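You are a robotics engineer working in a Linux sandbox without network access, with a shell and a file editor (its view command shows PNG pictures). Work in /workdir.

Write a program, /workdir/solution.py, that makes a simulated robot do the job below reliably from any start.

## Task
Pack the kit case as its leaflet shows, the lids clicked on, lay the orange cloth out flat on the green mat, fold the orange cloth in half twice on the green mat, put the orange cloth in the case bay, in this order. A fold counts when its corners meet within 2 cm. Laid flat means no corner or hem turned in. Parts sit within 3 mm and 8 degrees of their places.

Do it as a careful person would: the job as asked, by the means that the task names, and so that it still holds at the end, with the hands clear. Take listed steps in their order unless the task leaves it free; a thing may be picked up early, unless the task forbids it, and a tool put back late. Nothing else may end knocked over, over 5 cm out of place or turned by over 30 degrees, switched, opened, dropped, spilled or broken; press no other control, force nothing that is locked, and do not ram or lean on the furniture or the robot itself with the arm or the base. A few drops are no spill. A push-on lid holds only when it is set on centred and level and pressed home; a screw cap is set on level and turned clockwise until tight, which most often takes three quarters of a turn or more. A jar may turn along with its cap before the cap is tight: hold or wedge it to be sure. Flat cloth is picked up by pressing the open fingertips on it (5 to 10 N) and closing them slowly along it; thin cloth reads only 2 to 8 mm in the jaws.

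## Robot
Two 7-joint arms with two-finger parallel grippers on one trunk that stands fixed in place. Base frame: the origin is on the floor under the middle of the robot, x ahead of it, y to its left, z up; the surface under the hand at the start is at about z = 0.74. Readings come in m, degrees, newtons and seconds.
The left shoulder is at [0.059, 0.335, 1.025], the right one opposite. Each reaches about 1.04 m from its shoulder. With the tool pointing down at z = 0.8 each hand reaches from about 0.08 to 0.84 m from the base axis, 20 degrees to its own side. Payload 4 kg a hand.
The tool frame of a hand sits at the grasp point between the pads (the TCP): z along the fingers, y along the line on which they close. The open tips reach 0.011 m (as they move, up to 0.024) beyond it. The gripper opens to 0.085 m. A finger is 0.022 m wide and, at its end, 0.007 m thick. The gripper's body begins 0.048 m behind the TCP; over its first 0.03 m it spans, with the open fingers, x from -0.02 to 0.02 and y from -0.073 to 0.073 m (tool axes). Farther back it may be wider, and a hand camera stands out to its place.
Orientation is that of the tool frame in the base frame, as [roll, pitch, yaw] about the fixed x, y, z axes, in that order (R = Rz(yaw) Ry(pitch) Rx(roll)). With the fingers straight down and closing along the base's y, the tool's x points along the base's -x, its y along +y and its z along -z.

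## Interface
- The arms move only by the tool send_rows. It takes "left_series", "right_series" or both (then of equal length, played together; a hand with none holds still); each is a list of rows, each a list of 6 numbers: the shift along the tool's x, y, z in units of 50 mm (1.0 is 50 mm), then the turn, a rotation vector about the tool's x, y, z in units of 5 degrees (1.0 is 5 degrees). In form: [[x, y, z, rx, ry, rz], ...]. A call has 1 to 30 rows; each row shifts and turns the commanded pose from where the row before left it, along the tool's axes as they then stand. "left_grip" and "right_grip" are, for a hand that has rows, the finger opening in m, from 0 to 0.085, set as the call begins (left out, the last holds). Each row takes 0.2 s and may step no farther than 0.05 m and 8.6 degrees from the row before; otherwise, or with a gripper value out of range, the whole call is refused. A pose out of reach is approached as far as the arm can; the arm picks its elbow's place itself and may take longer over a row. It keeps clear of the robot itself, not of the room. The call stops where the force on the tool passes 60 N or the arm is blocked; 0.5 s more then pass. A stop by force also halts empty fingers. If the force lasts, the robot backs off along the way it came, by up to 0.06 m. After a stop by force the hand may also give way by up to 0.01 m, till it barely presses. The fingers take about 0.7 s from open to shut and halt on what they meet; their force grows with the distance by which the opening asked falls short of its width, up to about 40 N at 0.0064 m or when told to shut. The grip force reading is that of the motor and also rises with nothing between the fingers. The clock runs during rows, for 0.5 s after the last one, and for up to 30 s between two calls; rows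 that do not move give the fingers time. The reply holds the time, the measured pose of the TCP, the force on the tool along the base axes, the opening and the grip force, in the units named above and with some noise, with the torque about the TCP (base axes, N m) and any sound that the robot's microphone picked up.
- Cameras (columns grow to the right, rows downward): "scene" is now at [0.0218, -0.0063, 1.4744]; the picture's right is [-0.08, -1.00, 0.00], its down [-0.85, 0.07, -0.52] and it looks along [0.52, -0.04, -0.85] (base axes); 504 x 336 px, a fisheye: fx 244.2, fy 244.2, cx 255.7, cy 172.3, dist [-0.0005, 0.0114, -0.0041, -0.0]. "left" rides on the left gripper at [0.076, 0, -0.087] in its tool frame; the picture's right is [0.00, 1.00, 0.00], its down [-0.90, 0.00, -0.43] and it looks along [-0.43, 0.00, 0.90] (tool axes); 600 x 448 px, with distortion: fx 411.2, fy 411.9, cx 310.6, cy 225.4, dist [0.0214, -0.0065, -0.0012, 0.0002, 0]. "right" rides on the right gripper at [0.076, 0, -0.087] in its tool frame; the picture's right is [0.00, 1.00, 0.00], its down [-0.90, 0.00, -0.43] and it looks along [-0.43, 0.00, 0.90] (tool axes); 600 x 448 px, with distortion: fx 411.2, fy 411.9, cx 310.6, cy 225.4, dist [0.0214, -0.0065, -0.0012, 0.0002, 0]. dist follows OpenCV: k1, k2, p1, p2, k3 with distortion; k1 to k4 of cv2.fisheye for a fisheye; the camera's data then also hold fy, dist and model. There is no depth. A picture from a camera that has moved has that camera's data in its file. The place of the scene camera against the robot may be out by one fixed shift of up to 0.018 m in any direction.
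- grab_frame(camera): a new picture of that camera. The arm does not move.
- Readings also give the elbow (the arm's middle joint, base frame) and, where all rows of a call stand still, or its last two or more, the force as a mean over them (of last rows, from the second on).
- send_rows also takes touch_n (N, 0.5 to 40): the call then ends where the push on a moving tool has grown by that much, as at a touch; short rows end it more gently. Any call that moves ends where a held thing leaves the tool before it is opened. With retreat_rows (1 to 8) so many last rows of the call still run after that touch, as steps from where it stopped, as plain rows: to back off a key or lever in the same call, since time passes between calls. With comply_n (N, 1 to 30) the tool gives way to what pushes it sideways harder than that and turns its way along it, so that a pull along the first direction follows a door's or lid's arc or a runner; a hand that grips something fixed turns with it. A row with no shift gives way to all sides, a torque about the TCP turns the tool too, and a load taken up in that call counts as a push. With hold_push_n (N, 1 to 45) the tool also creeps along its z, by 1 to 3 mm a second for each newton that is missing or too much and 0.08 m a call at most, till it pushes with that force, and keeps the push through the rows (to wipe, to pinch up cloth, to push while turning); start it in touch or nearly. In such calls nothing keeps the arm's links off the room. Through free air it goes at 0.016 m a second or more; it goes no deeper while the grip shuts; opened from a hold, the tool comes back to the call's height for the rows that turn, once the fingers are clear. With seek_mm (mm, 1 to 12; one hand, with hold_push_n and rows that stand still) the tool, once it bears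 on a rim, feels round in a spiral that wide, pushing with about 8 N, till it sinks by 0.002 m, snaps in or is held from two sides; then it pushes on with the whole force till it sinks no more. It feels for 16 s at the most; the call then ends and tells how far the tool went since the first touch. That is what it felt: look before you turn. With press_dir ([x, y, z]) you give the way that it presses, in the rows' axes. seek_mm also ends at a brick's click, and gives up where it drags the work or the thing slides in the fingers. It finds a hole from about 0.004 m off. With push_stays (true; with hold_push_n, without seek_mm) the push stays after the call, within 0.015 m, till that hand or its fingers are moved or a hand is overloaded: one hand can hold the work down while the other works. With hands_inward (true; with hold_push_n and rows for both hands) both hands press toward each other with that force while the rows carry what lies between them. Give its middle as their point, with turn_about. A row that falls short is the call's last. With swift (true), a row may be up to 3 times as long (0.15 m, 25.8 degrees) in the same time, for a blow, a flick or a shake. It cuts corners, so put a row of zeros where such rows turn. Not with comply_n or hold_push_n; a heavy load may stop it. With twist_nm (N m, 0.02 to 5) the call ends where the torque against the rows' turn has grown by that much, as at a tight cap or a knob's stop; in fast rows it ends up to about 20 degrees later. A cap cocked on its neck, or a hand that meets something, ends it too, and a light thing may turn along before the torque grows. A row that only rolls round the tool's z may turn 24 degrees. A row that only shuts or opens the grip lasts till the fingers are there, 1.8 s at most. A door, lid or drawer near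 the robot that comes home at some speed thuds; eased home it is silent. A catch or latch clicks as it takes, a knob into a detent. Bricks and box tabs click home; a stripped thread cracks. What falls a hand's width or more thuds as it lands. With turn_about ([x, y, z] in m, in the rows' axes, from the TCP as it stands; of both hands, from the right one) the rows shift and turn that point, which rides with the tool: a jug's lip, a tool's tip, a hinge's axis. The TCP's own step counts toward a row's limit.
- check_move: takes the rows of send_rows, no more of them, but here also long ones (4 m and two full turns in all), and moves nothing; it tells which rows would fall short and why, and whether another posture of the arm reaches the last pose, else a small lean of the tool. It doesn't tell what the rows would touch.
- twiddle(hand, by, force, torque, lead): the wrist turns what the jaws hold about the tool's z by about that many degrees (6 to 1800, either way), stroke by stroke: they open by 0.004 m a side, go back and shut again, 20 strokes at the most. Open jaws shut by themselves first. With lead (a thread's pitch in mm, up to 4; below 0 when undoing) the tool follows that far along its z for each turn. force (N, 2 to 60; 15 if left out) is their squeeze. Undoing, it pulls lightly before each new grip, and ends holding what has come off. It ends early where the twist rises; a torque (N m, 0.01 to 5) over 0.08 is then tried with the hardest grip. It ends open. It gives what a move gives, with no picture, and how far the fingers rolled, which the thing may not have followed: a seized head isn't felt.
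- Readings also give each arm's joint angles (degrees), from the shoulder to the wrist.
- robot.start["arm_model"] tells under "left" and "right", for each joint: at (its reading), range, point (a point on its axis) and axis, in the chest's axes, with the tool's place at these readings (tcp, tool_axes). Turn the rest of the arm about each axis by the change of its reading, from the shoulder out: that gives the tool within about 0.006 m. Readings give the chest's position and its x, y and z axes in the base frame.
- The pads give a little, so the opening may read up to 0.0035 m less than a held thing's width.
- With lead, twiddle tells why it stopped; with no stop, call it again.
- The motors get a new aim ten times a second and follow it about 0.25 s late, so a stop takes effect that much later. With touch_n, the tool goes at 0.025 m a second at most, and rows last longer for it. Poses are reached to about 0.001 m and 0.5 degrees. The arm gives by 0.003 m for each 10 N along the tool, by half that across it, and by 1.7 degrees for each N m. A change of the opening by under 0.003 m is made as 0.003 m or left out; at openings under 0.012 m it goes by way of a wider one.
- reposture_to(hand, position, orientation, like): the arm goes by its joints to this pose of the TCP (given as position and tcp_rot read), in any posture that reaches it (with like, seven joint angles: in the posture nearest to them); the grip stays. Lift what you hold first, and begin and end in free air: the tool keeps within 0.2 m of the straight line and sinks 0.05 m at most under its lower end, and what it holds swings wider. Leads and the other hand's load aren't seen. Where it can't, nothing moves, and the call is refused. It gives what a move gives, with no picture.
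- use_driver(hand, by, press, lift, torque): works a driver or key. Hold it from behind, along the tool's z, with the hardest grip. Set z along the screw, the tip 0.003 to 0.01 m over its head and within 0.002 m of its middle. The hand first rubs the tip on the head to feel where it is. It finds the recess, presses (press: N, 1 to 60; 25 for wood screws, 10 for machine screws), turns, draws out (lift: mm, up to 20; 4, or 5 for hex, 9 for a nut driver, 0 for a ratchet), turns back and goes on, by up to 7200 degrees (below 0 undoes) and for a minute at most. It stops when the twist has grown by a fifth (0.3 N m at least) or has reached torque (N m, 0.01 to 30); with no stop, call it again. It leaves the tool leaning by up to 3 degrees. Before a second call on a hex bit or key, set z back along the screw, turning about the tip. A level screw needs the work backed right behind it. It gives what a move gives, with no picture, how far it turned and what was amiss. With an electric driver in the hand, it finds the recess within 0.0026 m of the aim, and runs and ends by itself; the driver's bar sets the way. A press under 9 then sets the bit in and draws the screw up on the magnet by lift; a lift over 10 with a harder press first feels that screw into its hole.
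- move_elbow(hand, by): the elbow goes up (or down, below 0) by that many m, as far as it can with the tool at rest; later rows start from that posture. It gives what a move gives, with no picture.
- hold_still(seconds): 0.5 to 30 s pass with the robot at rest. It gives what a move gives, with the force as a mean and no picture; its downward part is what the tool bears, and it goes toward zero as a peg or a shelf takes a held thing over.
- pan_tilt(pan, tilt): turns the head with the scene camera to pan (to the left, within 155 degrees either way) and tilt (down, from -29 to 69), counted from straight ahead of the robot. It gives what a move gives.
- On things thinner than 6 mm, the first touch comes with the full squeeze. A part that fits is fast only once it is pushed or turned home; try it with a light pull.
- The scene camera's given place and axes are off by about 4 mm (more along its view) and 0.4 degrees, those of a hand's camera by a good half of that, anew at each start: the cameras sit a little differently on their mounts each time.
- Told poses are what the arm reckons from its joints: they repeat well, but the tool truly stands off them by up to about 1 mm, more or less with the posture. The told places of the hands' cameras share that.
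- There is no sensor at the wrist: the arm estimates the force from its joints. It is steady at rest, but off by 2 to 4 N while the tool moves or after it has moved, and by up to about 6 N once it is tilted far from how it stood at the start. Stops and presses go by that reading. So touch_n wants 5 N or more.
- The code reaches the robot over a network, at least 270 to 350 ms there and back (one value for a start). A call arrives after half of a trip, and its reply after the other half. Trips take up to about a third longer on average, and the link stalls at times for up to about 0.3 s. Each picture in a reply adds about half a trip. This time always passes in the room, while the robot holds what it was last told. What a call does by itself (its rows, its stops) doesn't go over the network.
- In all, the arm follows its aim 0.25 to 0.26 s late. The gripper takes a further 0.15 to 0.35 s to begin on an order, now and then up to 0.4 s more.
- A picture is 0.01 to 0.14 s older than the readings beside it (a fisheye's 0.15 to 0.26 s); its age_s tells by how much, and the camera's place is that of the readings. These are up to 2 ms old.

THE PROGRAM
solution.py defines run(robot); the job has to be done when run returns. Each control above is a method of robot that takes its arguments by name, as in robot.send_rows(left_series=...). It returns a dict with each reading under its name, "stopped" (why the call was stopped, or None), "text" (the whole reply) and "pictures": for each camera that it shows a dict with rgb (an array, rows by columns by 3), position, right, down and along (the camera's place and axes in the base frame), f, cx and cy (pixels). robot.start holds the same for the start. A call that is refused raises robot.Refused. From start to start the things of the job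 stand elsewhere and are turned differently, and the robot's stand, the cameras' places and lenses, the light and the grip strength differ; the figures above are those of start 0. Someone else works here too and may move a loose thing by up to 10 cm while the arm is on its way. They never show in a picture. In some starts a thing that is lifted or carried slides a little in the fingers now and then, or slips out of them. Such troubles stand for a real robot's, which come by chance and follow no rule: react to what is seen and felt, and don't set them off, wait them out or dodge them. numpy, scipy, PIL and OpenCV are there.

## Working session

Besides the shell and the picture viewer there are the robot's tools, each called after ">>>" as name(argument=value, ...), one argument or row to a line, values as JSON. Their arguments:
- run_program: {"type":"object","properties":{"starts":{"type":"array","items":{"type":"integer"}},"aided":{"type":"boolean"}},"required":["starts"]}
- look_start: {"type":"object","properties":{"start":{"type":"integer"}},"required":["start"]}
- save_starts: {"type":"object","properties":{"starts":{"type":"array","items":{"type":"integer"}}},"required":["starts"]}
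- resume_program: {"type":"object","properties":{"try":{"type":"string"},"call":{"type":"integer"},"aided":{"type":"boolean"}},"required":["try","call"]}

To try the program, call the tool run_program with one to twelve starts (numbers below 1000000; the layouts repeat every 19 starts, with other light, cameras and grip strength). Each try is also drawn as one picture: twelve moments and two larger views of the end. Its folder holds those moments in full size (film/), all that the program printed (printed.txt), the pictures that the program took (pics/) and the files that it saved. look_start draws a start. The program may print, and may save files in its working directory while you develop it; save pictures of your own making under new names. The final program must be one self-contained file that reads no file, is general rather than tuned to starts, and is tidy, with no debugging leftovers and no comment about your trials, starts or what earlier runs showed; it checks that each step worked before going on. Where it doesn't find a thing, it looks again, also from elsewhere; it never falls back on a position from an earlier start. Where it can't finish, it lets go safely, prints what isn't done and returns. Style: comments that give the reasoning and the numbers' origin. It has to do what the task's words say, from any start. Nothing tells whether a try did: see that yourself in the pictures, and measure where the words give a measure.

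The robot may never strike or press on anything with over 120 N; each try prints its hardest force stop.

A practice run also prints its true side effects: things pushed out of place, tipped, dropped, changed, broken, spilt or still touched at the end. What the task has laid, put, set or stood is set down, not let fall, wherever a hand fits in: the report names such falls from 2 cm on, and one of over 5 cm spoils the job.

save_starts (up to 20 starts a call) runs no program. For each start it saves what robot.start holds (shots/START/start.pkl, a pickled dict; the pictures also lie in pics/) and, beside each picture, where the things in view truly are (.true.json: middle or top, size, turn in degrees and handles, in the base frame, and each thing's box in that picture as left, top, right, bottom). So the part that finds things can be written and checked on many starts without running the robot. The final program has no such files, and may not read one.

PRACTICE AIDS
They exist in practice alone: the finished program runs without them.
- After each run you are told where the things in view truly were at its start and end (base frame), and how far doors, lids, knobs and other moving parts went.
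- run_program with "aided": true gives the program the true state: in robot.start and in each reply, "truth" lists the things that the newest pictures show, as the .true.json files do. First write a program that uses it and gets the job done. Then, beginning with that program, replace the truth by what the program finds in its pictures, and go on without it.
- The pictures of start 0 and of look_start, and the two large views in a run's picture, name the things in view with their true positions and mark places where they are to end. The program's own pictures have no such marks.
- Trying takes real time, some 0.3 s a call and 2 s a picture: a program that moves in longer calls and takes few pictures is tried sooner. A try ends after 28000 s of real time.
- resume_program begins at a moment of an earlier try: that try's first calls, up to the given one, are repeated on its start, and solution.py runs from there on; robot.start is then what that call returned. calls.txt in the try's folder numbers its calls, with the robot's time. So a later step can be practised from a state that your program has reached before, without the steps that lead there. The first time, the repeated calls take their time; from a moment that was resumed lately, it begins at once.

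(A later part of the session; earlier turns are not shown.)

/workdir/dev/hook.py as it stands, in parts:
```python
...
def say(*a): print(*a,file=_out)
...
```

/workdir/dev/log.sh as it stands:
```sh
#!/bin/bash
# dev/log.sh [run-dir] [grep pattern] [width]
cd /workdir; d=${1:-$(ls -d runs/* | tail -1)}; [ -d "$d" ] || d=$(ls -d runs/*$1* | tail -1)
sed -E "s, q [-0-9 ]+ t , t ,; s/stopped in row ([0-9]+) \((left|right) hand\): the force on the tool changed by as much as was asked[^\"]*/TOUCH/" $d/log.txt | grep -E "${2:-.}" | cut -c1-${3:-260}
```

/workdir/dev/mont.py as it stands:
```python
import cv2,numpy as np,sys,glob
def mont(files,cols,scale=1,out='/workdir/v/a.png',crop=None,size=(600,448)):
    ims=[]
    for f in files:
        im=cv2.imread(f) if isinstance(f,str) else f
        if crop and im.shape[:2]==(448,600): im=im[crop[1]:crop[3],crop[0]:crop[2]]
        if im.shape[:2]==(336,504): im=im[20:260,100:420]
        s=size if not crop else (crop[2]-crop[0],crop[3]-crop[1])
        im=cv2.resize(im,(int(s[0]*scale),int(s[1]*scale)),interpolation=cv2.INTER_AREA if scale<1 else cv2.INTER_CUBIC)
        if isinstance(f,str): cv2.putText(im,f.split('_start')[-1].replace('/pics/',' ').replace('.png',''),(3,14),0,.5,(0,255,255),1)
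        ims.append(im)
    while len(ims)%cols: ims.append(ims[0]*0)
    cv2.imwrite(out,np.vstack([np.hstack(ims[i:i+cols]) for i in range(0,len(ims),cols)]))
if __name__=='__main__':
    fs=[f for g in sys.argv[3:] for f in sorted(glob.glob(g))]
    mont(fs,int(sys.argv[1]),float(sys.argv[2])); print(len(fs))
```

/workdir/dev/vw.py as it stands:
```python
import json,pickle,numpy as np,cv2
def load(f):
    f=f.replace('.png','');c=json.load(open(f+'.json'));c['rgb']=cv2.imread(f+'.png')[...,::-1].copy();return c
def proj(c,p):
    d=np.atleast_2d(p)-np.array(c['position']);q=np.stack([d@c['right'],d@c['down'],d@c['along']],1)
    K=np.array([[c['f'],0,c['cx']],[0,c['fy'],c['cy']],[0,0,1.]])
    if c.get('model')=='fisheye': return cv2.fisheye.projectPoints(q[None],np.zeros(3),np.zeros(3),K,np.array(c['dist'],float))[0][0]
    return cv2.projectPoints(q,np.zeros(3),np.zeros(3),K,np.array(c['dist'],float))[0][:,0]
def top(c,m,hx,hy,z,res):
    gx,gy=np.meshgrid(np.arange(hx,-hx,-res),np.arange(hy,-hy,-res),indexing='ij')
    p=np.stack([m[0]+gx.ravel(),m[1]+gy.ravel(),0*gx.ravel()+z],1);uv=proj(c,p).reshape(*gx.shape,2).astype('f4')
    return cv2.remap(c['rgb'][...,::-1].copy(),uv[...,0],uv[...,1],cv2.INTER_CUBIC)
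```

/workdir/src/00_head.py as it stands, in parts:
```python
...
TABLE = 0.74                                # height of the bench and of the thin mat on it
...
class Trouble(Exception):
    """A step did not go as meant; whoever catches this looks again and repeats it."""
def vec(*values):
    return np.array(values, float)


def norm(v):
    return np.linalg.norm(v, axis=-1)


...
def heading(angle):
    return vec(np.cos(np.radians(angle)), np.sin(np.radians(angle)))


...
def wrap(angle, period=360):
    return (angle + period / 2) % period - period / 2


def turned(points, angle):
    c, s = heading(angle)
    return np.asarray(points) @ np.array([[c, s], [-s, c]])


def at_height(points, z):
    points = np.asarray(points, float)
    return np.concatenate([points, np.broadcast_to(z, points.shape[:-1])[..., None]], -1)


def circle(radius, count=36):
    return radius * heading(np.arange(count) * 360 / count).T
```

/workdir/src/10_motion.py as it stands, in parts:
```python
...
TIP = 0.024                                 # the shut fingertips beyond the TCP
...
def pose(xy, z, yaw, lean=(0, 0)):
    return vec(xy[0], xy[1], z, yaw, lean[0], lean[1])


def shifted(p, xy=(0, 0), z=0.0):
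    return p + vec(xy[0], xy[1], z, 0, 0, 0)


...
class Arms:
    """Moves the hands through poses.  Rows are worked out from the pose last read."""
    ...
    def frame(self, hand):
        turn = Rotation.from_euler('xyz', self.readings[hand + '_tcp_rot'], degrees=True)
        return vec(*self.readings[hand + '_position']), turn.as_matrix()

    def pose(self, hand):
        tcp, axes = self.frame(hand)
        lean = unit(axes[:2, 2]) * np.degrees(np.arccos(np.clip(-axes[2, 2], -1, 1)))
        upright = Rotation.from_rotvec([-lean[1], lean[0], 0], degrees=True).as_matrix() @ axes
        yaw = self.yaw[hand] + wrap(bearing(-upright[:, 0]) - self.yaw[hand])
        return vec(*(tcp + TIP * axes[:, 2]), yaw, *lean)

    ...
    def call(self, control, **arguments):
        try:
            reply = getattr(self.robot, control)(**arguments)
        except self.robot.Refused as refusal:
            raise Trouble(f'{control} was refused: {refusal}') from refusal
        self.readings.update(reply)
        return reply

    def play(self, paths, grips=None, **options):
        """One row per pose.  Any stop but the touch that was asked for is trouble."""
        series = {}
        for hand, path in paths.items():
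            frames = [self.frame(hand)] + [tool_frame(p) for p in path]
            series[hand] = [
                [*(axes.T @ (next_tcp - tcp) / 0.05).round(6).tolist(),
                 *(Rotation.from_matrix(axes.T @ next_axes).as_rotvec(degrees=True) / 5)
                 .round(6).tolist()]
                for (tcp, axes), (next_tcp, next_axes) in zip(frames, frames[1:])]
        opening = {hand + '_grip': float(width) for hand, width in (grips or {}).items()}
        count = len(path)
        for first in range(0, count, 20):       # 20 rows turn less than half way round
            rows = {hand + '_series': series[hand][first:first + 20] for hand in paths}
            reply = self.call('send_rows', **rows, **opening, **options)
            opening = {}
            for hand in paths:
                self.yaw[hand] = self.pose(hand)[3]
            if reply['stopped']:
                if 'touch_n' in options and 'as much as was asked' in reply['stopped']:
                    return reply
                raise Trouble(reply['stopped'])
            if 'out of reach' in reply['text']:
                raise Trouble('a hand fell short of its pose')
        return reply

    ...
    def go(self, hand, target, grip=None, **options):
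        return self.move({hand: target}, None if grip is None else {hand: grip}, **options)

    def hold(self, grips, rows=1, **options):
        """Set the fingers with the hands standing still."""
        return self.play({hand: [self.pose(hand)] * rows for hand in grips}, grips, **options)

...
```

```bash
cd /workdir
cat > src/20_vision.py <<'EOF'
# ---------------------------------------------------------------------------------- pictures
# A colour is (hue, half width of its hue band, least saturation), with room for a colour cast.

COLOURS = {'red': (-2, 11, 0.45), 'yellow': (45, 10, 0.55), 'blue': (224, 25, 0.40),
           'green': (148, 35, 0.18), 'cloth': (19, 13, 0.36), 'wood': (24, 16, 0.30)}
GRID = 0.05                                 # pitch of the lines printed on the mat
MAT = vec(0.46, 0.41)


def finger_reach(width):
    """How far the fingertips stand beyond the TCP: they swing on 57 mm links."""
    return TIP - 0.057 * (1 - np.cos(np.arcsin((width / 2 - 0.005) / 0.057)))


class View:
    """A picture and its camera.  fix is a shift and a turn of the camera along its own axes."""

    def __init__(self, picture, fix=np.zeros(6)):
        self.rgb = np.ascontiguousarray(picture['rgb'], np.uint8)
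        self.told = vec(*picture['position']), np.array(
            [picture[axis] for axis in ('right', 'down', 'along')], float).T
        self.focal = vec(picture['f'], picture.get('fy', picture['f']))
        self.centre = vec(picture['cx'], picture['cy'])
        self.dist = vec(*picture.get('dist', [0] * 5))
        self.fisheye = picture.get('model') == 'fisheye'
        self.smooth = cv2.GaussianBlur(self.rgb.astype(np.float32) / 255, (0, 0), 0.7)
        self.hue, self.saturation, self.value = cv2.split(
            cv2.cvtColor(self.smooth, cv2.COLOR_RGB2HSV))
        self.clear = np.ones(self.value.shape, np.uint8)
        self.correct(fix)

    def correct(self, fix):
        origin, axes = self.told
        self.origin = origin + axes @ fix[:3]
        self.axes = axes @ Rotation.from_rotvec(fix[3:]).as_matrix()

    def hide_fingers(self, tcp, axes, width):
        """Mark what the hand's own fingers cover: each pad and the links that widen behind it."""
        reach = finger_reach(width)
        pad = itertools.product((-0.0125, 0.0125), (width / 2 - 0.002, width / 2 + 0.010),
                                (reach + 0.002, reach - 0.040))
        links = itertools.product((-0.021, 0.021), (width / 2, 0.075), (-0.032, -0.05))
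        corners = np.array([*pad, *links])
        for side in (1, -1):
            hull = cv2.convexHull(self.pixels(tcp + corners * (1, side, 1) @ axes.T).astype(np.int32))
            cv2.fillConvexPoly(self.clear, hull, 0)

    def pixels(self, points):
        local = (points - self.origin) @ self.axes
        flat = local[..., :2] / np.maximum(local[..., 2:], 1e-3)
        flat = flat * np.minimum(1, (30 if self.fisheye else 1.6) / (norm(flat)[..., None] + 1e-9))
        x, y = flat[..., 0], flat[..., 1]
        r2 = x * x + y * y + 1e-12
        if self.fisheye:
            angle = np.arctan(np.sqrt(r2))
            bent = angle * np.polyval([*self.dist[3::-1], 1], angle ** 2)
            return flat * (bent / np.sqrt(r2))[..., None] * self.focal + self.centre
        k1, k2, p1, p2, k3 = self.dist
        radial = 1 + r2 * (k1 + r2 * (k2 + r2 * k3))
        return np.stack([x * radial + 2 * p1 * x * y + p2 * (r2 + 2 * x * x),
                         y * radial + 2 * p2 * x * y + p1 * (r2 + 2 * y * y)], -1) \
            * self.focal + self.centre

    def rays(self, pixels):
        """Directions in the camera's own axes."""
        flat = ((np.asarray(pixels, float) - self.centre) / self.focal).reshape(-1, 1, 2)
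        straighten = cv2.fisheye.undistortPoints if self.fisheye else cv2.undistortPoints
        return at_height(straighten(flat, np.eye(3), self.dist).reshape(-1, 2), 1.0)

    def hit(self, rays, z=TABLE):
        """Where rays meet the level z."""
        ways = rays @ self.axes.T
        return self.origin[:2] + ways[:, :2] * ((z - self.origin[2]) / np.minimum(ways[:, 2], -1e-3))[:, None]

    def colour(self, name):
        hue, band, least = COLOURS[name]
        return ((abs(wrap(self.hue - hue)) < band) & (self.saturation > least)
                & (self.value > 0.08) & (self.clear > 0)).astype(np.uint8)

    @staticmethod
    def sample(image, pixels):
        """The image at those pixels (an array of rows by columns by 2); zero outside it."""
        return cv2.remap(image.astype(np.float32), pixels.astype(np.float32), None, cv2.INTER_LINEAR)


class Plan:
    """A raster over the bench: rows run along x, columns along y."""

    def __init__(self, low, high, step):
        self.low, self.step = vec(*low), step
        self.xy = np.stack(np.meshgrid(*(np.arange(a, b, step) for a, b in zip(low, high)),
                                       indexing='ij'), -1)

    def of(self, view, image, z=TABLE):
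        return view.sample(image, view.pixels(at_height(self.xy, z)))

    def place(self, points):
        """From OpenCV's (column, row) to the base frame."""
        return self.low + self.step * np.asarray(points, float)[..., ::-1]

    def cell(self, xy):
        return ((np.asarray(xy) - self.low) / self.step)[..., ::-1]

    def disc(self, radius):
        size = 2 * int(round(radius / self.step)) + 1
        return cv2.getStructuringElement(cv2.MORPH_ELLIPSE, (size, size))

    def best(self, score):
        index = np.unravel_index(np.argmax(score), score.shape)
        return self.xy[index], score[index]


def grid_rays(view):
    """Rays through the middles of the mat's pale lines, found as ridges of brightness."""
    mat = cv2.morphologyEx(view.colour('green'), cv2.MORPH_CLOSE, np.ones((5, 5)))
    mat = cv2.erode(mat, np.ones((11, 11)), borderValue=0) > 0
    level = cv2.GaussianBlur(np.log(view.smooth.mean(2) + 0.02), (0, 0), 1.2)
    gy, gx = np.gradient(level)
    (gxy, gxx), gyy = np.gradient(gx), np.gradient(gy, axis=0)
    bend = (gxx + gyy) / 2 - np.hypot((gxx - gyy) / 2, gxy) - 1e-9
    across = 0.5 * np.arctan2(2 * gxy, gxx - gyy) + np.pi / 2
    offset = -(gx * np.cos(across) + gy * np.sin(across)) / bend
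    if not mat.any():
        return np.zeros((0, 3))
    rows, columns = np.nonzero(mat & (abs(offset) < 0.6) & (bend < 0.4 * np.percentile(bend[mat], 2)))
    shift = offset[rows, columns, None] * heading(np.degrees(across[rows, columns])).T
    pixels = np.stack([columns, rows], 1) + shift
    return view.rays(pixels[::max(len(pixels) // 700, 1)])


def calibrate(views):
    """How a hand's camera really sits on its mount.

    The grid lies still while the hand turns, so there is one shift and turn of the camera that
    makes all views agree on it.  The prior is the stated 2 to 3 mm and quarter of a degree.
    """
    rays = [grid_rays(view) for view in views]
    points = np.concatenate([view.hit(r) for view, r in zip(views, rays)])
    if len(points) < 300:
        raise Trouble("the mat's grid is not in view")
    middle = points.mean(0)

    def beat(angle):
        return np.exp(2j * np.pi * turned(points - middle, -angle) / GRID).mean(0)

    angle = max(np.arange(-45, 45, 0.5), key=lambda a: abs(beat(a)).sum())
    guess = np.r_[np.zeros(6), np.angle(beat(angle)) * GRID / 2 / np.pi, np.radians(angle)]

    def misfit(x):
        for view in views:
            view.correct(x[:6])
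        seen = np.concatenate([view.hit(r) for view, r in zip(views, rays)])
        off = wrap(turned(seen - middle, -np.degrees(x[8])) - x[6:8], GRID)
        nearest = np.where(abs(off[:, 0]) < abs(off[:, 1]), off[:, 0], off[:, 1])
        return np.r_[nearest, x[:3] * 0.3, x[3:6] * 0.2]

    for scale in (0.002, 0.0004):
        guess = least_squares(misfit, guess, loss='cauchy', f_scale=scale, x_scale=0.001).x
    if np.median(abs(misfit(guess))) > 0.001:
        raise Trouble("the views of the mat's grid do not agree")
    return guess[:6]


EOF
cat > dev/t.py <<'EOF'
import glob,json,pickle,sys,os
_src=''.join(open(f).read() for f in sorted(glob.glob('/workdir/src/*.py')))
exec(compile(_src,'src','exec'))
sys.path.insert(0,'/workdir/dev')
from vw import load
from mont import mont
np.set_printoptions(precision=4,suppress=True,linewidth=200)
CAMAX=np.array([[0,1,0],[-.90,0,-.43],[-.43,0,.90]]).T
def V(f,fix=np.zeros(6),w=.085):
    c=load(f); v=View(c,fix); v.file=f
    if 'scene' not in f:
        u,_,vt=np.linalg.svd(CAMAX); ca=u@vt
        axes=v.told[1]@ca.T; tcp=v.told[0]-axes@vec(.076,0,-.087); v.hide_fingers(tcp,axes,w); v.tcp=tcp; v.tool=axes
    return v
def pics(run,cam=''): return sorted(glob.glob(f'/workdir/runs/{run}/pics/*{cam}.png'))
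def bgr(v): return v.rgb[...,::-1].copy()
EOF
cat > dev/t1.py <<'EOF'
exec(open('/workdir/dev/t.py').read())
import time
ims=[]
for run in ('022_start1','022_start3','022_start10'):
    for cam in ('right','left'):
        vs=[V(f) for f in pics(run,cam)[1:5]]
        t=time.time(); fix=calibrate(vs); print(run,cam,fix[:3]*1000,np.degrees(fix[3:]),time.time()-t)
        print('   mat',json.load(open(f'/workdir/runs/{run}/truth.json'))['green mat']['top'])
        for v in vs:
            r=grid_rays(v); p=v.hit(r)
            ph=np.angle(np.exp(2j*np.pi*p/GRID).mean(0))*GRID/2/np.pi
            off=wrap(p-ph,GRID); o=[np.median(off[abs(off[:,i])<.002,i])+ph[i] for i in (0,1)]
            print('   ',len(r),np.array(o)*1000, np.median(abs(wrap(p-o,GRID)).min(1))*1000)
            if cam=='left':
                im=bgr(v); im[v.clear==0]//=2; im[v.clear==0]+=60
                for q in v.pixels(at_height(p,TABLE)): cv2.circle(im,tuple(q.round().astype(int)),1,(0,0,255),-1)
                ims.append(im)
        for sub in ([0,1,2],[0,1,3],[0,2,3],[1,2,3]):
            f=calibrate([vs[i] for i in sub]); print('     sub',sub,f[:3]*1000,np.degrees(f[3:]))
mont(ims,4,.65)
EOF
python3 dev/t1.py
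```

```text
022_start1 right [1.9507 0.031  3.7524] [-0.0664 -0.1039  0.1505] 0.40550875663757324
   mat [0.635, -0.165, 0.74]
    790 [-15.8621   8.9552] 0.17230266531467753
    884 [-16.1391   9.0662] 0.119994812493876
    749 [-16.052    9.0874] 0.08245163428140939
    865 [-16.0584   9.0548] 0.10801268692561122
     sub [0, 1, 2] [ 2.0502 -0.2071  3.7103] [-0.1083 -0.1291  0.1191]
     sub [0, 1, 3] [ 1.7635 -0.0284  3.6231] [-0.0695 -0.0683  0.1793]
     sub [0, 2, 3] [1.8094 0.0852 3.8428] [-0.059  -0.0786  0.1914]
     sub [1, 2, 3] [1.9233 0.4459 3.7398] [ 0.0211 -0.0659 -0.0203]
022_start1 left [-0.1607 -1.9889 -1.3239] [-0.0128  0.0133 -0.0385] 0.25966358184814453
   mat [0.635, -0.165, 0.74]
    721 [-15.1513   9.7978] 0.16063677741352117
    717 [-15.3527   9.7677] 0.061990753207112614
    1019 [-15.3104   9.7407] 0.04690483877269058
    741 [-15.2813   9.769 ] 0.07138317982501724
     sub [0, 1, 2] [-0.2173 -2.2578 -1.467 ] [-0.0601  0.0268 -0.0014]
     sub [0, 1, 3] [ 0.0016 -2.0098 -1.3111] [-0.0083 -0.0131 -0.0554]
     sub [0, 2, 3] [-0.1181 -1.9291 -1.3085] [-0.0037  0.0035 -0.0527]
     sub [1, 2, 3] [-0.2171 -1.5721 -1.2678] [0.0707 0.0147 0.0105]
022_start3 right [-0.5846  1.0584  2.612 ] [-0.1743  0.0705  0.0434] 0.375840425491333
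   mat [0.535, -0.115, 0.74]
    701 [-15.7025   9.541 ] 0.13868709456878875
    714 [-15.6843   9.3973] 0.06887928638786567
    835 [-15.6568   9.4442] 0.05358781133302931
    806 [-15.6505   9.455 ] 0.08741965094170162
     sub [0, 1, 2] [-0.7234  1.0398  2.621 ] [-0.1852  0.0909  0.0447]
     sub [0, 1, 3] [-0.6564  1.0037  2.6148] [-0.1772  0.0809  0.0411]
     sub [0, 2, 3] [-0.6186  1.0716  2.6477] [-0.1718  0.0781  0.06  ]
     sub [1, 2, 3] [-0.5925  1.2173  2.5719] [-0.1421  0.0735  0.0396]
022_start3 left [-0.8895  0.9386  2.9048] [ 0.042  -0.0082 -0.1475] 0.31653714179992676
   mat [0.535, -0.115, 0.74]
    817 [-16.401   10.0087] 0.18528599623333225
    847 [-16.1072   9.7358] 0.09924625905752965
    701 [-16.3892   9.9154] 0.07388687316476489
    705 [-16.3924   9.7737] 0.11680748565113391
     sub [0, 1, 2] [-1.0881  1.4448  2.966 ] [ 0.1357 -0.0054 -0.1763]
     sub [0, 1, 3] [-1.0199  1.2959  2.9656] [ 0.083   0.0387 -0.1179]
     sub [0, 2, 3] [-0.9196  0.7788  2.84  ] [ 0.0208  0.0007 -0.1324]
     sub [1, 2, 3] [6.4776 0.5927 3.054 ] [-0.0786 -2.4289  4.7925]
022_start10 right [ 2.7333 -2.599   1.5448] [-0.2012  0.1438  0.1178] 0.38370752334594727
   mat [0.685, -0.065, 0.74]
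    742 [-14.8428  10.1606] 0.1324885329835948
    750 [-14.7051  10.1594] 0.06757949317319836
    772 [-15.0588  10.172 ] 0.06670504938889599
    756 [-14.9768  10.3295] 0.06944283979648525
     sub [0, 1, 2] [ 2.7908 -2.129   1.4742] [-0.1429  0.1684  0.1322]
     sub [0, 1, 3] [ 2.1119 -2.1729  1.5144] [-0.1181  0.1979  0.1688]
     sub [0, 2, 3] [ 2.2976 -2.554   1.5815] [-0.1773  0.2186  0.2898]
     sub [1, 2, 3] [21.0689  0.2937  2.8382] [-0.1766 -5.8864 12.9455]
022_start10 left [-0.6603 -0.6409  4.0291] [ 0.0518 -0.0349  0.1276] 0.34963226318359375
   mat [0.685, -0.065, 0.74]
    833 [-14.1818   9.781 ] 0.13441560693936566
    845 [-14.3312   9.6698] 0.08527807874670473
    913 [-14.2526   9.7142] 0.0694108291271478
    848 [-14.2614   9.7599] 0.06925662088379941
     sub [0, 1, 2] [-0.8441 -0.9914  3.9173] [-0.0019  0.0073  0.1656]
     sub [0, 1, 3] [-0.7594 -0.6723  4.0557] [ 0.0405 -0.0285  0.1161]
     sub [0, 2, 3] [-0.6103 -0.6167  4.1047] [ 0.0524 -0.0438  0.1372]
     sub [1, 2, 3] [-0.8622 -0.2947  3.9503] [0.1219 0.0209 0.044 ]
```

View /workdir/v/a.png

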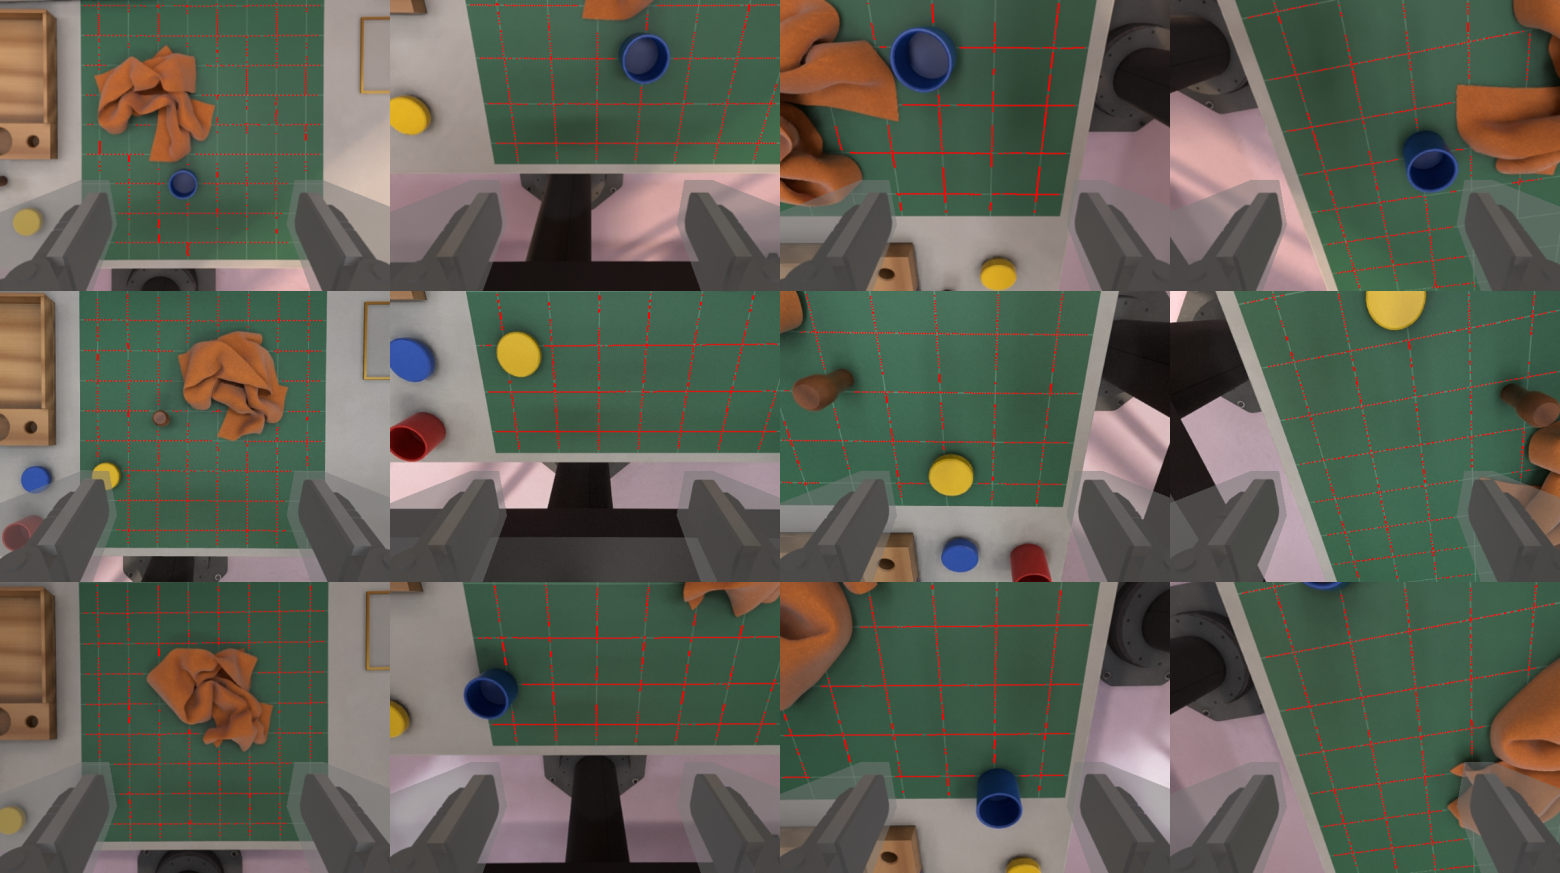

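```bash
cd /workdir; python3 - <<'EOF'
import re
s=open('src/20_vision.py').read()
s=s.replace("""    for scale in (0.002, 0.0004):
        guess = least_squares(misfit, guess, loss='cauchy', f_scale=scale, x_scale=0.001).x
""","""    room = np.repeat([0.012, 0.02, 0.02], 3)
    bounds = guess - room, guess + room
    for loss, scale in (('soft_l1', 0.001), ('cauchy', 0.0004)):
        guess = least_squares(misfit, guess, bounds=bounds, loss=loss, f_scale=scale, x_scale=0.001).x
""")
open('src/20_vision.py','w').write(s)
EOF
python3 dev/t1.py | grep -A9 -E "start3 left|start10 right" | grep -E "sub|start"
cat > dev/t2.py <<'EOF'
exec(open('/workdir/dev/t.py').read())
fs=pics('022_start1','left'); fix=calibrate([V(f) for f in fs[1:5]])
case=vec(.695,.2)
ims=[]
for f,c in (('023_start1/pics/018_left',(-.089,.024)),('023_start1/pics/034_left',(-.089,-.036)),('023_start1/pics/054_left',(-.089,-.0925)),('022_start1/pics/041_left',(-.089,.0845))):
    v=V('/workdir/runs/'+f,fix); P=Plan(case+c-.035,case+c+.035,.0001)
    im=P.of(v,v.rgb,.762)[::-1,::-1,::-1].clip(0,255); im=(255*(im/255)**.7).astype('u1').copy()
    for k in range(0,701,50):
        for j in range(0,701,50): cv2.circle(im,(k,j),1,(255,255,0),-1)
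    ims.append(im); print(v.origin)
mont(ims,2,1,size=(700,700))
EOF
python3 dev/t2.py
```

```text
022_start3 left [-0.8895  0.9386  2.9048] [ 0.042  -0.0082 -0.1475] 0.32416224479675293
     sub [0, 1, 2] [-1.0881  1.4448  2.966 ] [ 0.1357 -0.0054 -0.1763]
     sub [0, 1, 3] [-1.0199  1.2959  2.9656] [ 0.083   0.0387 -0.1179]
     sub [0, 2, 3] [-0.9196  0.7788  2.84  ] [ 0.0208  0.0007 -0.1324]
     sub [1, 2, 3] [0.9123 0.3398 2.9425] [-0.0815 -0.5796  0.9623]
022_start10 right [ 2.7333 -2.599   1.5448] [-0.2012  0.1438  0.1178] 0.31012916564941406
     sub [0, 1, 2] [ 2.7908 -2.129   1.4742] [-0.1429  0.1684  0.1322]
     sub [0, 1, 3] [ 2.1119 -2.1729  1.5144] [-0.1181  0.1979  0.1688]
     sub [0, 2, 3] [ 2.2976 -2.554   1.5815] [-0.1773  0.2186  0.2898]
     sub [1, 2, 3] [ 3.4595 -2.4099  1.5824] [-0.1677 -0.087   0.5898]
[0.6046 0.2061 0.9039]
[0.6061 0.1481 0.9029]
[0.6085 0.0864 0.9614]
[0.6054 0.1725 0.9615]
```

View /workdir/v/a.png

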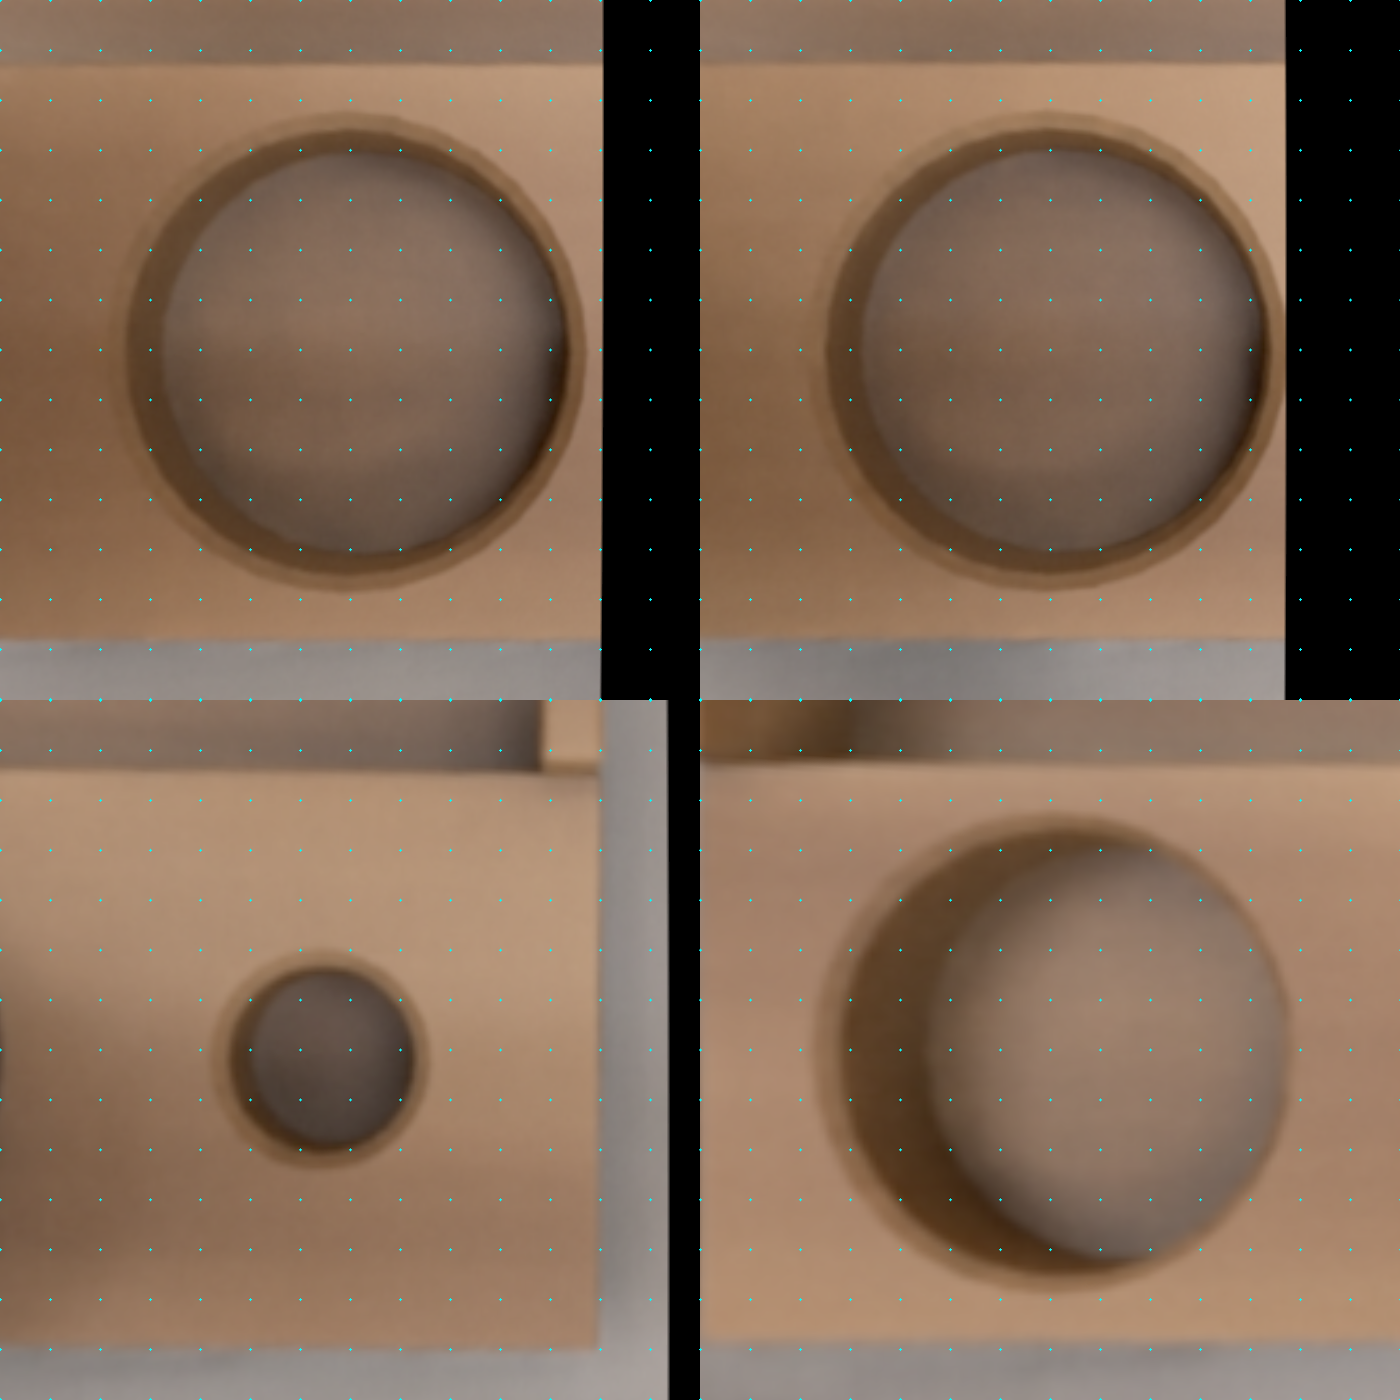

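```bash
cd /workdir; cat > dev/t3.py <<'EOF'
exec(open('/workdir/dev/t.py').read())
fs=pics('022_start1','left'); fix=calibrate([V(f) for f in fs[1:5]])
case=vec(.695,.2)
ims=[]
def draw(v,rings,crop,s=3):
    im=(255*(bgr(v)/255)**.6).astype('u1')[crop[1]:crop[3],crop[0]:crop[2]]; im=cv2.resize(im,None,fx=s,fy=s,interpolation=cv2.INTER_CUBIC)
    for c,r,z,col in rings:
        for q in (v.pixels(at_height(c+circle(r,48),z))-crop[:2]+.5)*s-.5: cv2.circle(im,tuple(q.round().astype(int)),1,col,-1)
    return im
for f,w,dz in (('018',.084,.0931-.06-.0),('034',.024,.0318),('049',-.036,.0305)):
    v=V(f'/workdir/runs/023_start1/pics/{f}_left',fix); print(v.tcp)
    c=v.tcp[:2]
    ims.append(draw(v,[(c,.022,.74+dz,(0,255,0)),(c,.022,.782+dz,(0,255,0)),(case+(-.089,w),.0241,.762,(255,255,0))],(200,170,430,420),2))
for f,c,kind in (('022_start1/pics/049',(.459,.236),'pot'),('022_start1/pics/054',(.44,.338),'lid'),('022_start1/pics/047',(.54,.172),'pusher')):
    v=V(f'/workdir/runs/{f}_left',fix); c=vec(*c); g=(0,255,0)
    R={'pot':[(c,.022,.74,g),(c,.022,.782,g)],'lid':[(c,.022,.756,g),(c,.022,.746,g)],'pusher':[(c,.0088,.74,g),(c,.012,.786,g),(c,.008,.796,g)]}[kind]
    u=v.pixels(at_height(c,.76)).round().astype(int)
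    ims.append(draw(v,R,(u[0]-57,u[1]-62,u[0]+58,u[1]+63),4))
mont(ims,3,1,size=(460,500))
EOF
python3 dev/t3.py
```

```text
[0.6052 0.2845 0.8166]
[0.606  0.2263 0.8154]
[0.6084 0.1644 0.8157]
```

View /workdir/v/a.png

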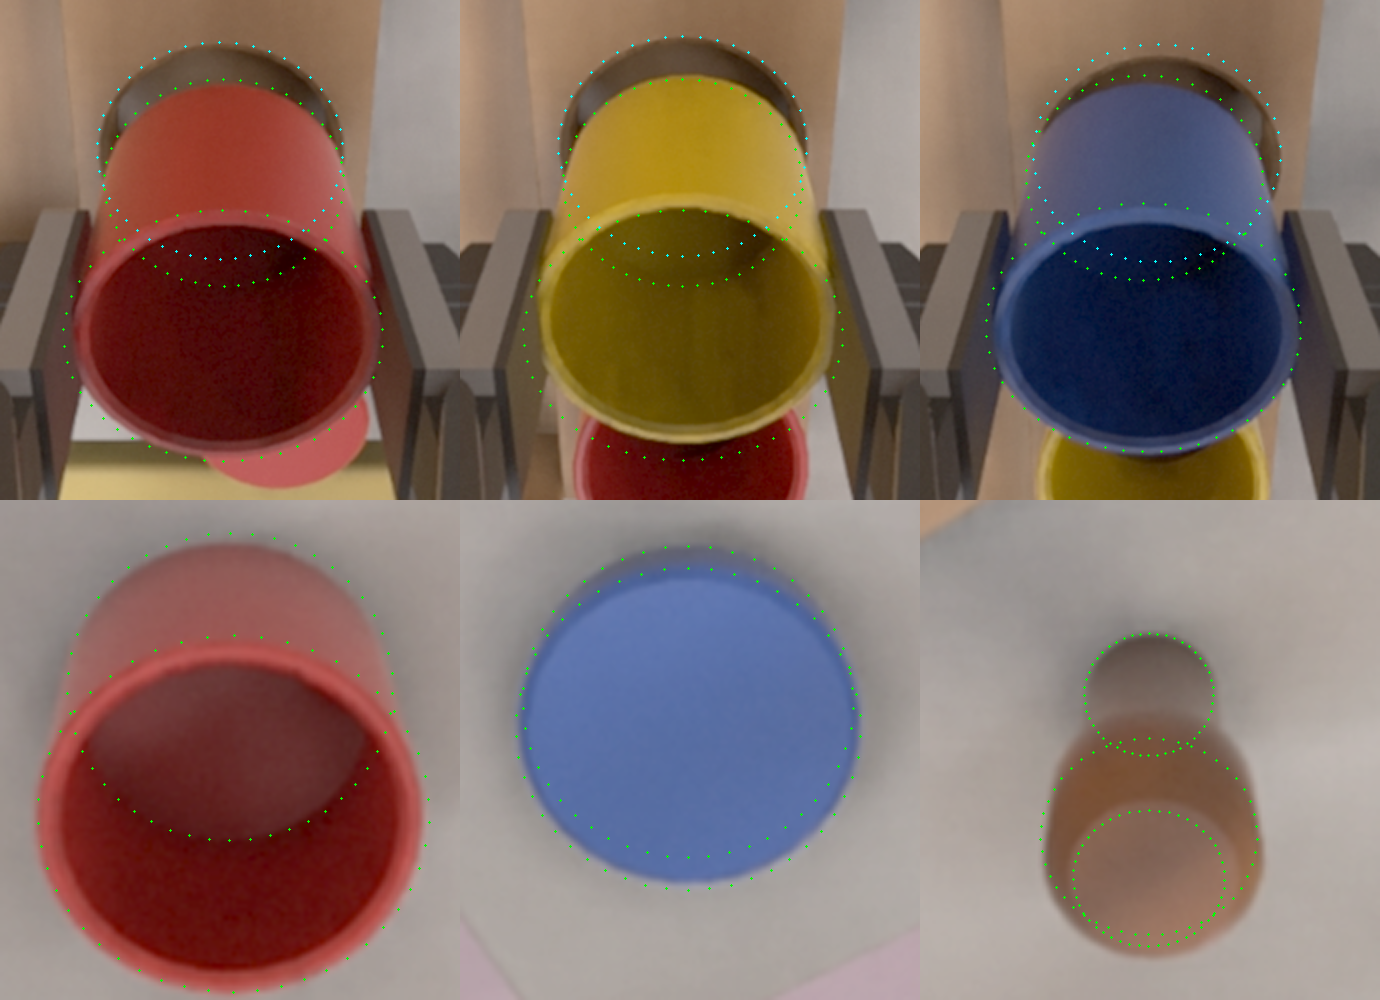

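```bash
cd /workdir
python3 - <<'EOF'
s=open('/workdir/src/10_motion.py').read()
s=s.replace("""                if 'touch_n' in options and 'as much as was asked' in reply['stopped']:
                    return reply
""","""                if 'seek_mm' in options or 'as much as was asked' in reply['stopped']:
                    return reply
""")
open('/workdir/src/10_motion.py','w').write(s)
EOF
cat > dev/y3.py <<'EOF'
def run(robot):
    A=Arms(robot); A.yaw={'left':90,'right':-180}
    pic=lambda c:A.call('grab_frame',camera=c)
    h='left'; n='red parts pot'
    def T(): pic(h); say('TRUTH',TRUTH[n]['centre'],TRUTH[n].get('tilt'),TRUTH[n]['foot_top_z'],TRUTH['kit case']['centre'] if 'kit case' in TRUTH else '',TRUTH.get('kit case',{}).get('yaw'))
    A.hold({h:.035},2)
    w0=vec(.606,.2835)
    for mode in ('twist','plain'):
      for off in [(0,0),(0,.0015),(0,-.0015),(.0015,0),(-.0015,0)]:
        w=w0+off; say('OFF',mode,off)
        y0=65 if mode=='twist' else 90
        A.go(h,pose(w,0.800,y0),settle=1,speed=.1); A.go(h,pose(w,0.7845,y0),settle=1,speed=.05)
        zs=np.r_[np.linspace(.784,.7765,16),.773,.769,.765,.762]
        ys=np.r_[np.linspace(65,115,8),np.linspace(115,65,9)[1:],71,77,83,90] if mode=='twist' else [90]*20
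        A.play({h:[pose(w,z,y) for z,y in zip(zs,ys)]},touch_n=12)
        A.go(h,shifted(A.pose(h),z=.035),speed=.1); T()
        if TRUTH[n].get('tilt')>2:
            b=vec(.70,.2); A.go(h,pose(A.pose(h),.83,90)); A.go(h,pose(b,.83,90)); A.go(h,pose(b,.772,90)); A.go(h,pose(b,.76,90),touch_n=6); A.hold({h:.06},3); T()
            A.go(h,pose(TRUTH[n]['centre'],.766,90),settle=1); A.hold({h:.035},2); A.go(h,pose(b,.83,90)); A.go(h,pose(w0,.83,90)); T()
EOF
cat src/*.py dev/hook.py dev/y3.py > solution.py
```

```text
(no output)
```

>>> resume_program(
  try="023_start1",
  call=14,
  aided=true,
)

```text
start 1: the program ran to its end; ended at 138 s after 51 calls; force stops 0; side effects: hk pot0 is still touched; picture: runs/025_start1/film.png
truly, at the start (base frame, m): red parts pot middle [0.459, 0.236, 0.761], turned -97.0 degrees; yellow parts pot middle [0.521, 0.317, 0.761], turned -104.0 degrees; blue parts pot middle [0.539, -0.135, 0.761], turned 137.0 degrees; dark pusher middle [0.54, 0.172, 0.768], turned 139.0 degrees; red pot lid middle [0.592, 0.362, 0.748], turned -6.0 degrees; yellow pot lid middle [0.474, 0.123, 0.748], turned -111.0 degrees; blue pot lid middle [0.44, 0.338, 0.748], turned -35.0 degrees; orange cloth middle [0.678, -0.09, 0.762], its own corners [[0.574, -0.075, 0.741], [0.667, -0.187, 0.741], [0.689, -0.153, 0.741], [0.717, 0.017, 0.741]], 26% lying open; green mat top [0.635, -0.165, 0.74], turned -90.0 degrees; case bay top [0.721, 0.2, 0.746], turned -90.0 degrees; black lock pack middle [0.595, 0.47, 0.748], turned -86.0 degrees; kit case middle [0.695, 0.2, 0.755], turned -90.0 degrees; red lock pack middle [0.705, 0.47, 0.748], turned -93.0 degrees
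truly, at the end (base frame, m): red parts pot middle [0.604, 0.284, 0.798], turned -88.0 degrees; yellow parts pot middle [0.521, 0.317, 0.761], turned -104.0 degrees; blue parts pot middle [0.539, -0.135, 0.761], turned 137.0 degrees; dark pusher middle [0.54, 0.172, 0.768], turned 139.0 degrees; red pot lid middle [0.592, 0.362, 0.748], turned -6.0 degrees; yellow pot lid middle [0.474, 0.123, 0.748], turned -111.0 degrees; blue pot lid middle [0.44, 0.338, 0.748], turned -35.0 degrees; orange cloth middle [0.678, -0.09, 0.762], its own corners [[0.574, -0.075, 0.741], [0.667, -0.187, 0.741], [0.689, -0.153, 0.741], [0.717, 0.017, 0.741]], 26% lying open; green mat top [0.635, -0.165, 0.74], turned -90.0 degrees; case bay top [0.719, 0.201, 0.746], turned -90.0 degrees; kit case middle [0.693, 0.201, 0.755], turned -90.0 degrees; black lock pack middle [0.595, 0.47, 0.748], turned -86.0 degrees; red lock pack middle [0.705, 0.47, 0.748], turned -93.0 degrees; blue lock pack middle [0.815, 0.47, 0.748], turned -88.0 degrees; brown mailer right inner wall middle [0.655, 0.571, 0.741], turned to 0.0 degrees (shut 90.0, open 0.0); kit leaflet middle [0.935, 0.123, 0.873], turned -88.0 degrees
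truly, parts that move: brown mailer right inner wall turns from 90 (shut) to 0 (open) degrees: 0 at the start, 0 to 0 on the way, 0 at the end
```

```bash
cd /workdir; dev/log.sh "" "OFF|TRUTH|touch_n': 12| 0.78[345]. " 150
```

```text
OFF twist (0, 0)
3 l 0.6055 0.2829 0.7845 65 0 -0 F 1.3 -2.5 1.3 w 0.0432 35.1 t 41.5 7  
4 l 0.6072 0.2828 0.7663 90 -0 0 F -1.3 -1.4 9.6 w 0.0432 34.8 t 46.4 14 {'touch_n': 12} 
TRUTH [0.606, 0.284, 0.797] 0 [0.776, 0.818] [0.695, 0.2, 0.755] -90.0
OFF twist (0, 0.0015)
8 l 0.6054 0.2855 0.7842 65 -0 0 F 2.4 1.4 2.7 w 0.0432 34.3 t 52.0 22  
9 l 0.6071 0.2848 0.7663 90 0 -0 F 2.4 -0.9 8.7 w 0.0432 34.8 t 56.9 28 {'touch_n': 12} 
TRUTH [0.606, 0.285, 0.797] 0 [0.776, 0.818] [0.694, 0.201, 0.755] -90.0
OFF twist (0, -0.0015)
13 l 0.6060 0.2815 0.7845 65 0 -0 F 1.2 -0.6 2.3 w 0.0425 32.6 t 62.1 37  
14 l 0.6052 0.2822 0.7660 90 -0 0 F -0.4 -1.1 9.5 w 0.0425 31.3 t 67.0 45 {'touch_n': 12} 
TRUTH [0.606, 0.283, 0.798] 0 [0.777, 0.819] [0.694, 0.2, 0.755] -90.0
OFF twist (0.0015, 0)
18 l 0.6069 0.2837 0.7846 65 0 -0 F 2.7 -0.4 0.1 w 0.0425 31.6 t 72.6 55  
19 l 0.6079 0.2836 0.7665 89 -0 0 F 0.9 0.3 2.6 w 0.0422 32.4 t 78.0 62 {'touch_n': 12} ["TOUCH"]
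TRUTH [0.608, 0.284, 0.802] 0 [0.781, 0.823] [0.696, 0.2, 0.755] -90.0
OFF twist (-0.0015, 0)
23 l 0.6046 0.2833 0.7842 65 0 0 F 2.2 1.2 3.2 w 0.0422 32.3 t 83.8 72  
24 l 0.6053 0.2835 0.7666 90 -0 0 F 0.6 0.8 9.4 w 0.0422 31.9 t 88.8 80 {'touch_n': 12} 
TRUTH [0.605, 0.284, 0.798] 0 [0.777, 0.819] [0.693, 0.2, 0.755] -90.0
OFF plain (0, 0)
28 l 0.6053 0.2836 0.7846 90 -0 -0 F 2.0 -0.4 1.4 w 0.0422 31.2 t 93.6 89  
29 l 0.6059 0.2834 0.7808 90 0 -0 F 1.4 0.9 2.5 w 0.0422 31.9 t 98.0 94 {'touch_n': 12} ["TOUCH"]
TRUTH [0.607, 0.284, 0.817] 1 [0.796, 0.838] [0.693, 0.2, 0.755] -90.0
OFF plain (0, 0.0015)
33 l 0.6050 0.2853 0.7842 90 -0 -0 F 1.6 -1.0 2.2 w 0.0422 31.2 t 103.0 103  
34 l 0.6058 0.2847 0.7813 90 0 0 F -0.1 -1.3 3.1 w 0.0422 31.4 t 107.5 107 {'touch_n': 12} ["TOUCH"]
TRUTH [0.606, 0.286, 0.817] 1 [0.796, 0.838] [0.693, 0.2, 0.755] -90.0
OFF plain (0, -0.0015)
38 l 0.6062 0.2826 0.7845 90 0 0 F 1.8 -1.5 0.9 w 0.0422 31.7 t 112.2 116  
39 l 0.6057 0.2819 0.7805 90 -0 -0 F 0.1 -1.4 2.5 w 0.0422 31.6 t 116.7 120 {'touch_n': 12} ["TOUCH"]
TRUTH [0.606, 0.282, 0.816] 0 [0.795, 0.837] [0.693, 0.2, 0.755] -90.0
OFF plain (0.0015, 0)
43 l 0.6076 0.2830 0.7840 90 -0 -0 F 1.4 0.2 0.9 w 0.0422 31.3 t 121.5 127  
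44 l 0.6069 0.2829 0.7818 90 0 0 F 1.0 0.9 2.6 w 0.0422 31.8 t 126.0 133 {'touch_n': 12} ["TOUCH"]
TRUTH [0.607, 0.284, 0.818] 1 [0.796, 0.839] [0.693, 0.2, 0.755] -90.0
OFF plain (-0.0015, 0)
48 l 0.6044 0.2828 0.7845 90 0 0 F 1.6 0.8 1.8 w 0.0422 32.1 t 130.7 142  
49 l 0.6045 0.2834 0.7664 90 -0 -0 F -0.1 -1.0 10.9 w 0.0422 32.0 t 135.7 150 {'touch_n': 12} 
TRUTH [0.604, 0.284, 0.798] 0 [0.777, 0.819] [0.693, 0.201, 0.755] -90.0
```

```bash
cd /workdir
python3 - <<'EOF'
import cv2,glob,numpy as np
ims=[cv2.resize(cv2.imread(sorted(glob.glob(f'/workdir/runs/022_start{s}/pics/*scene.png'))[-1]),None,fx=1.5,fy=1.5,interpolation=cv2.INTER_CUBIC) for s in (1,3,6,10)]
cv2.imwrite('/workdir/v/a.png',np.vstack([np.hstack(ims[:2]),np.hstack(ims[2:])]))
EOF
```

```text
(no output)
```

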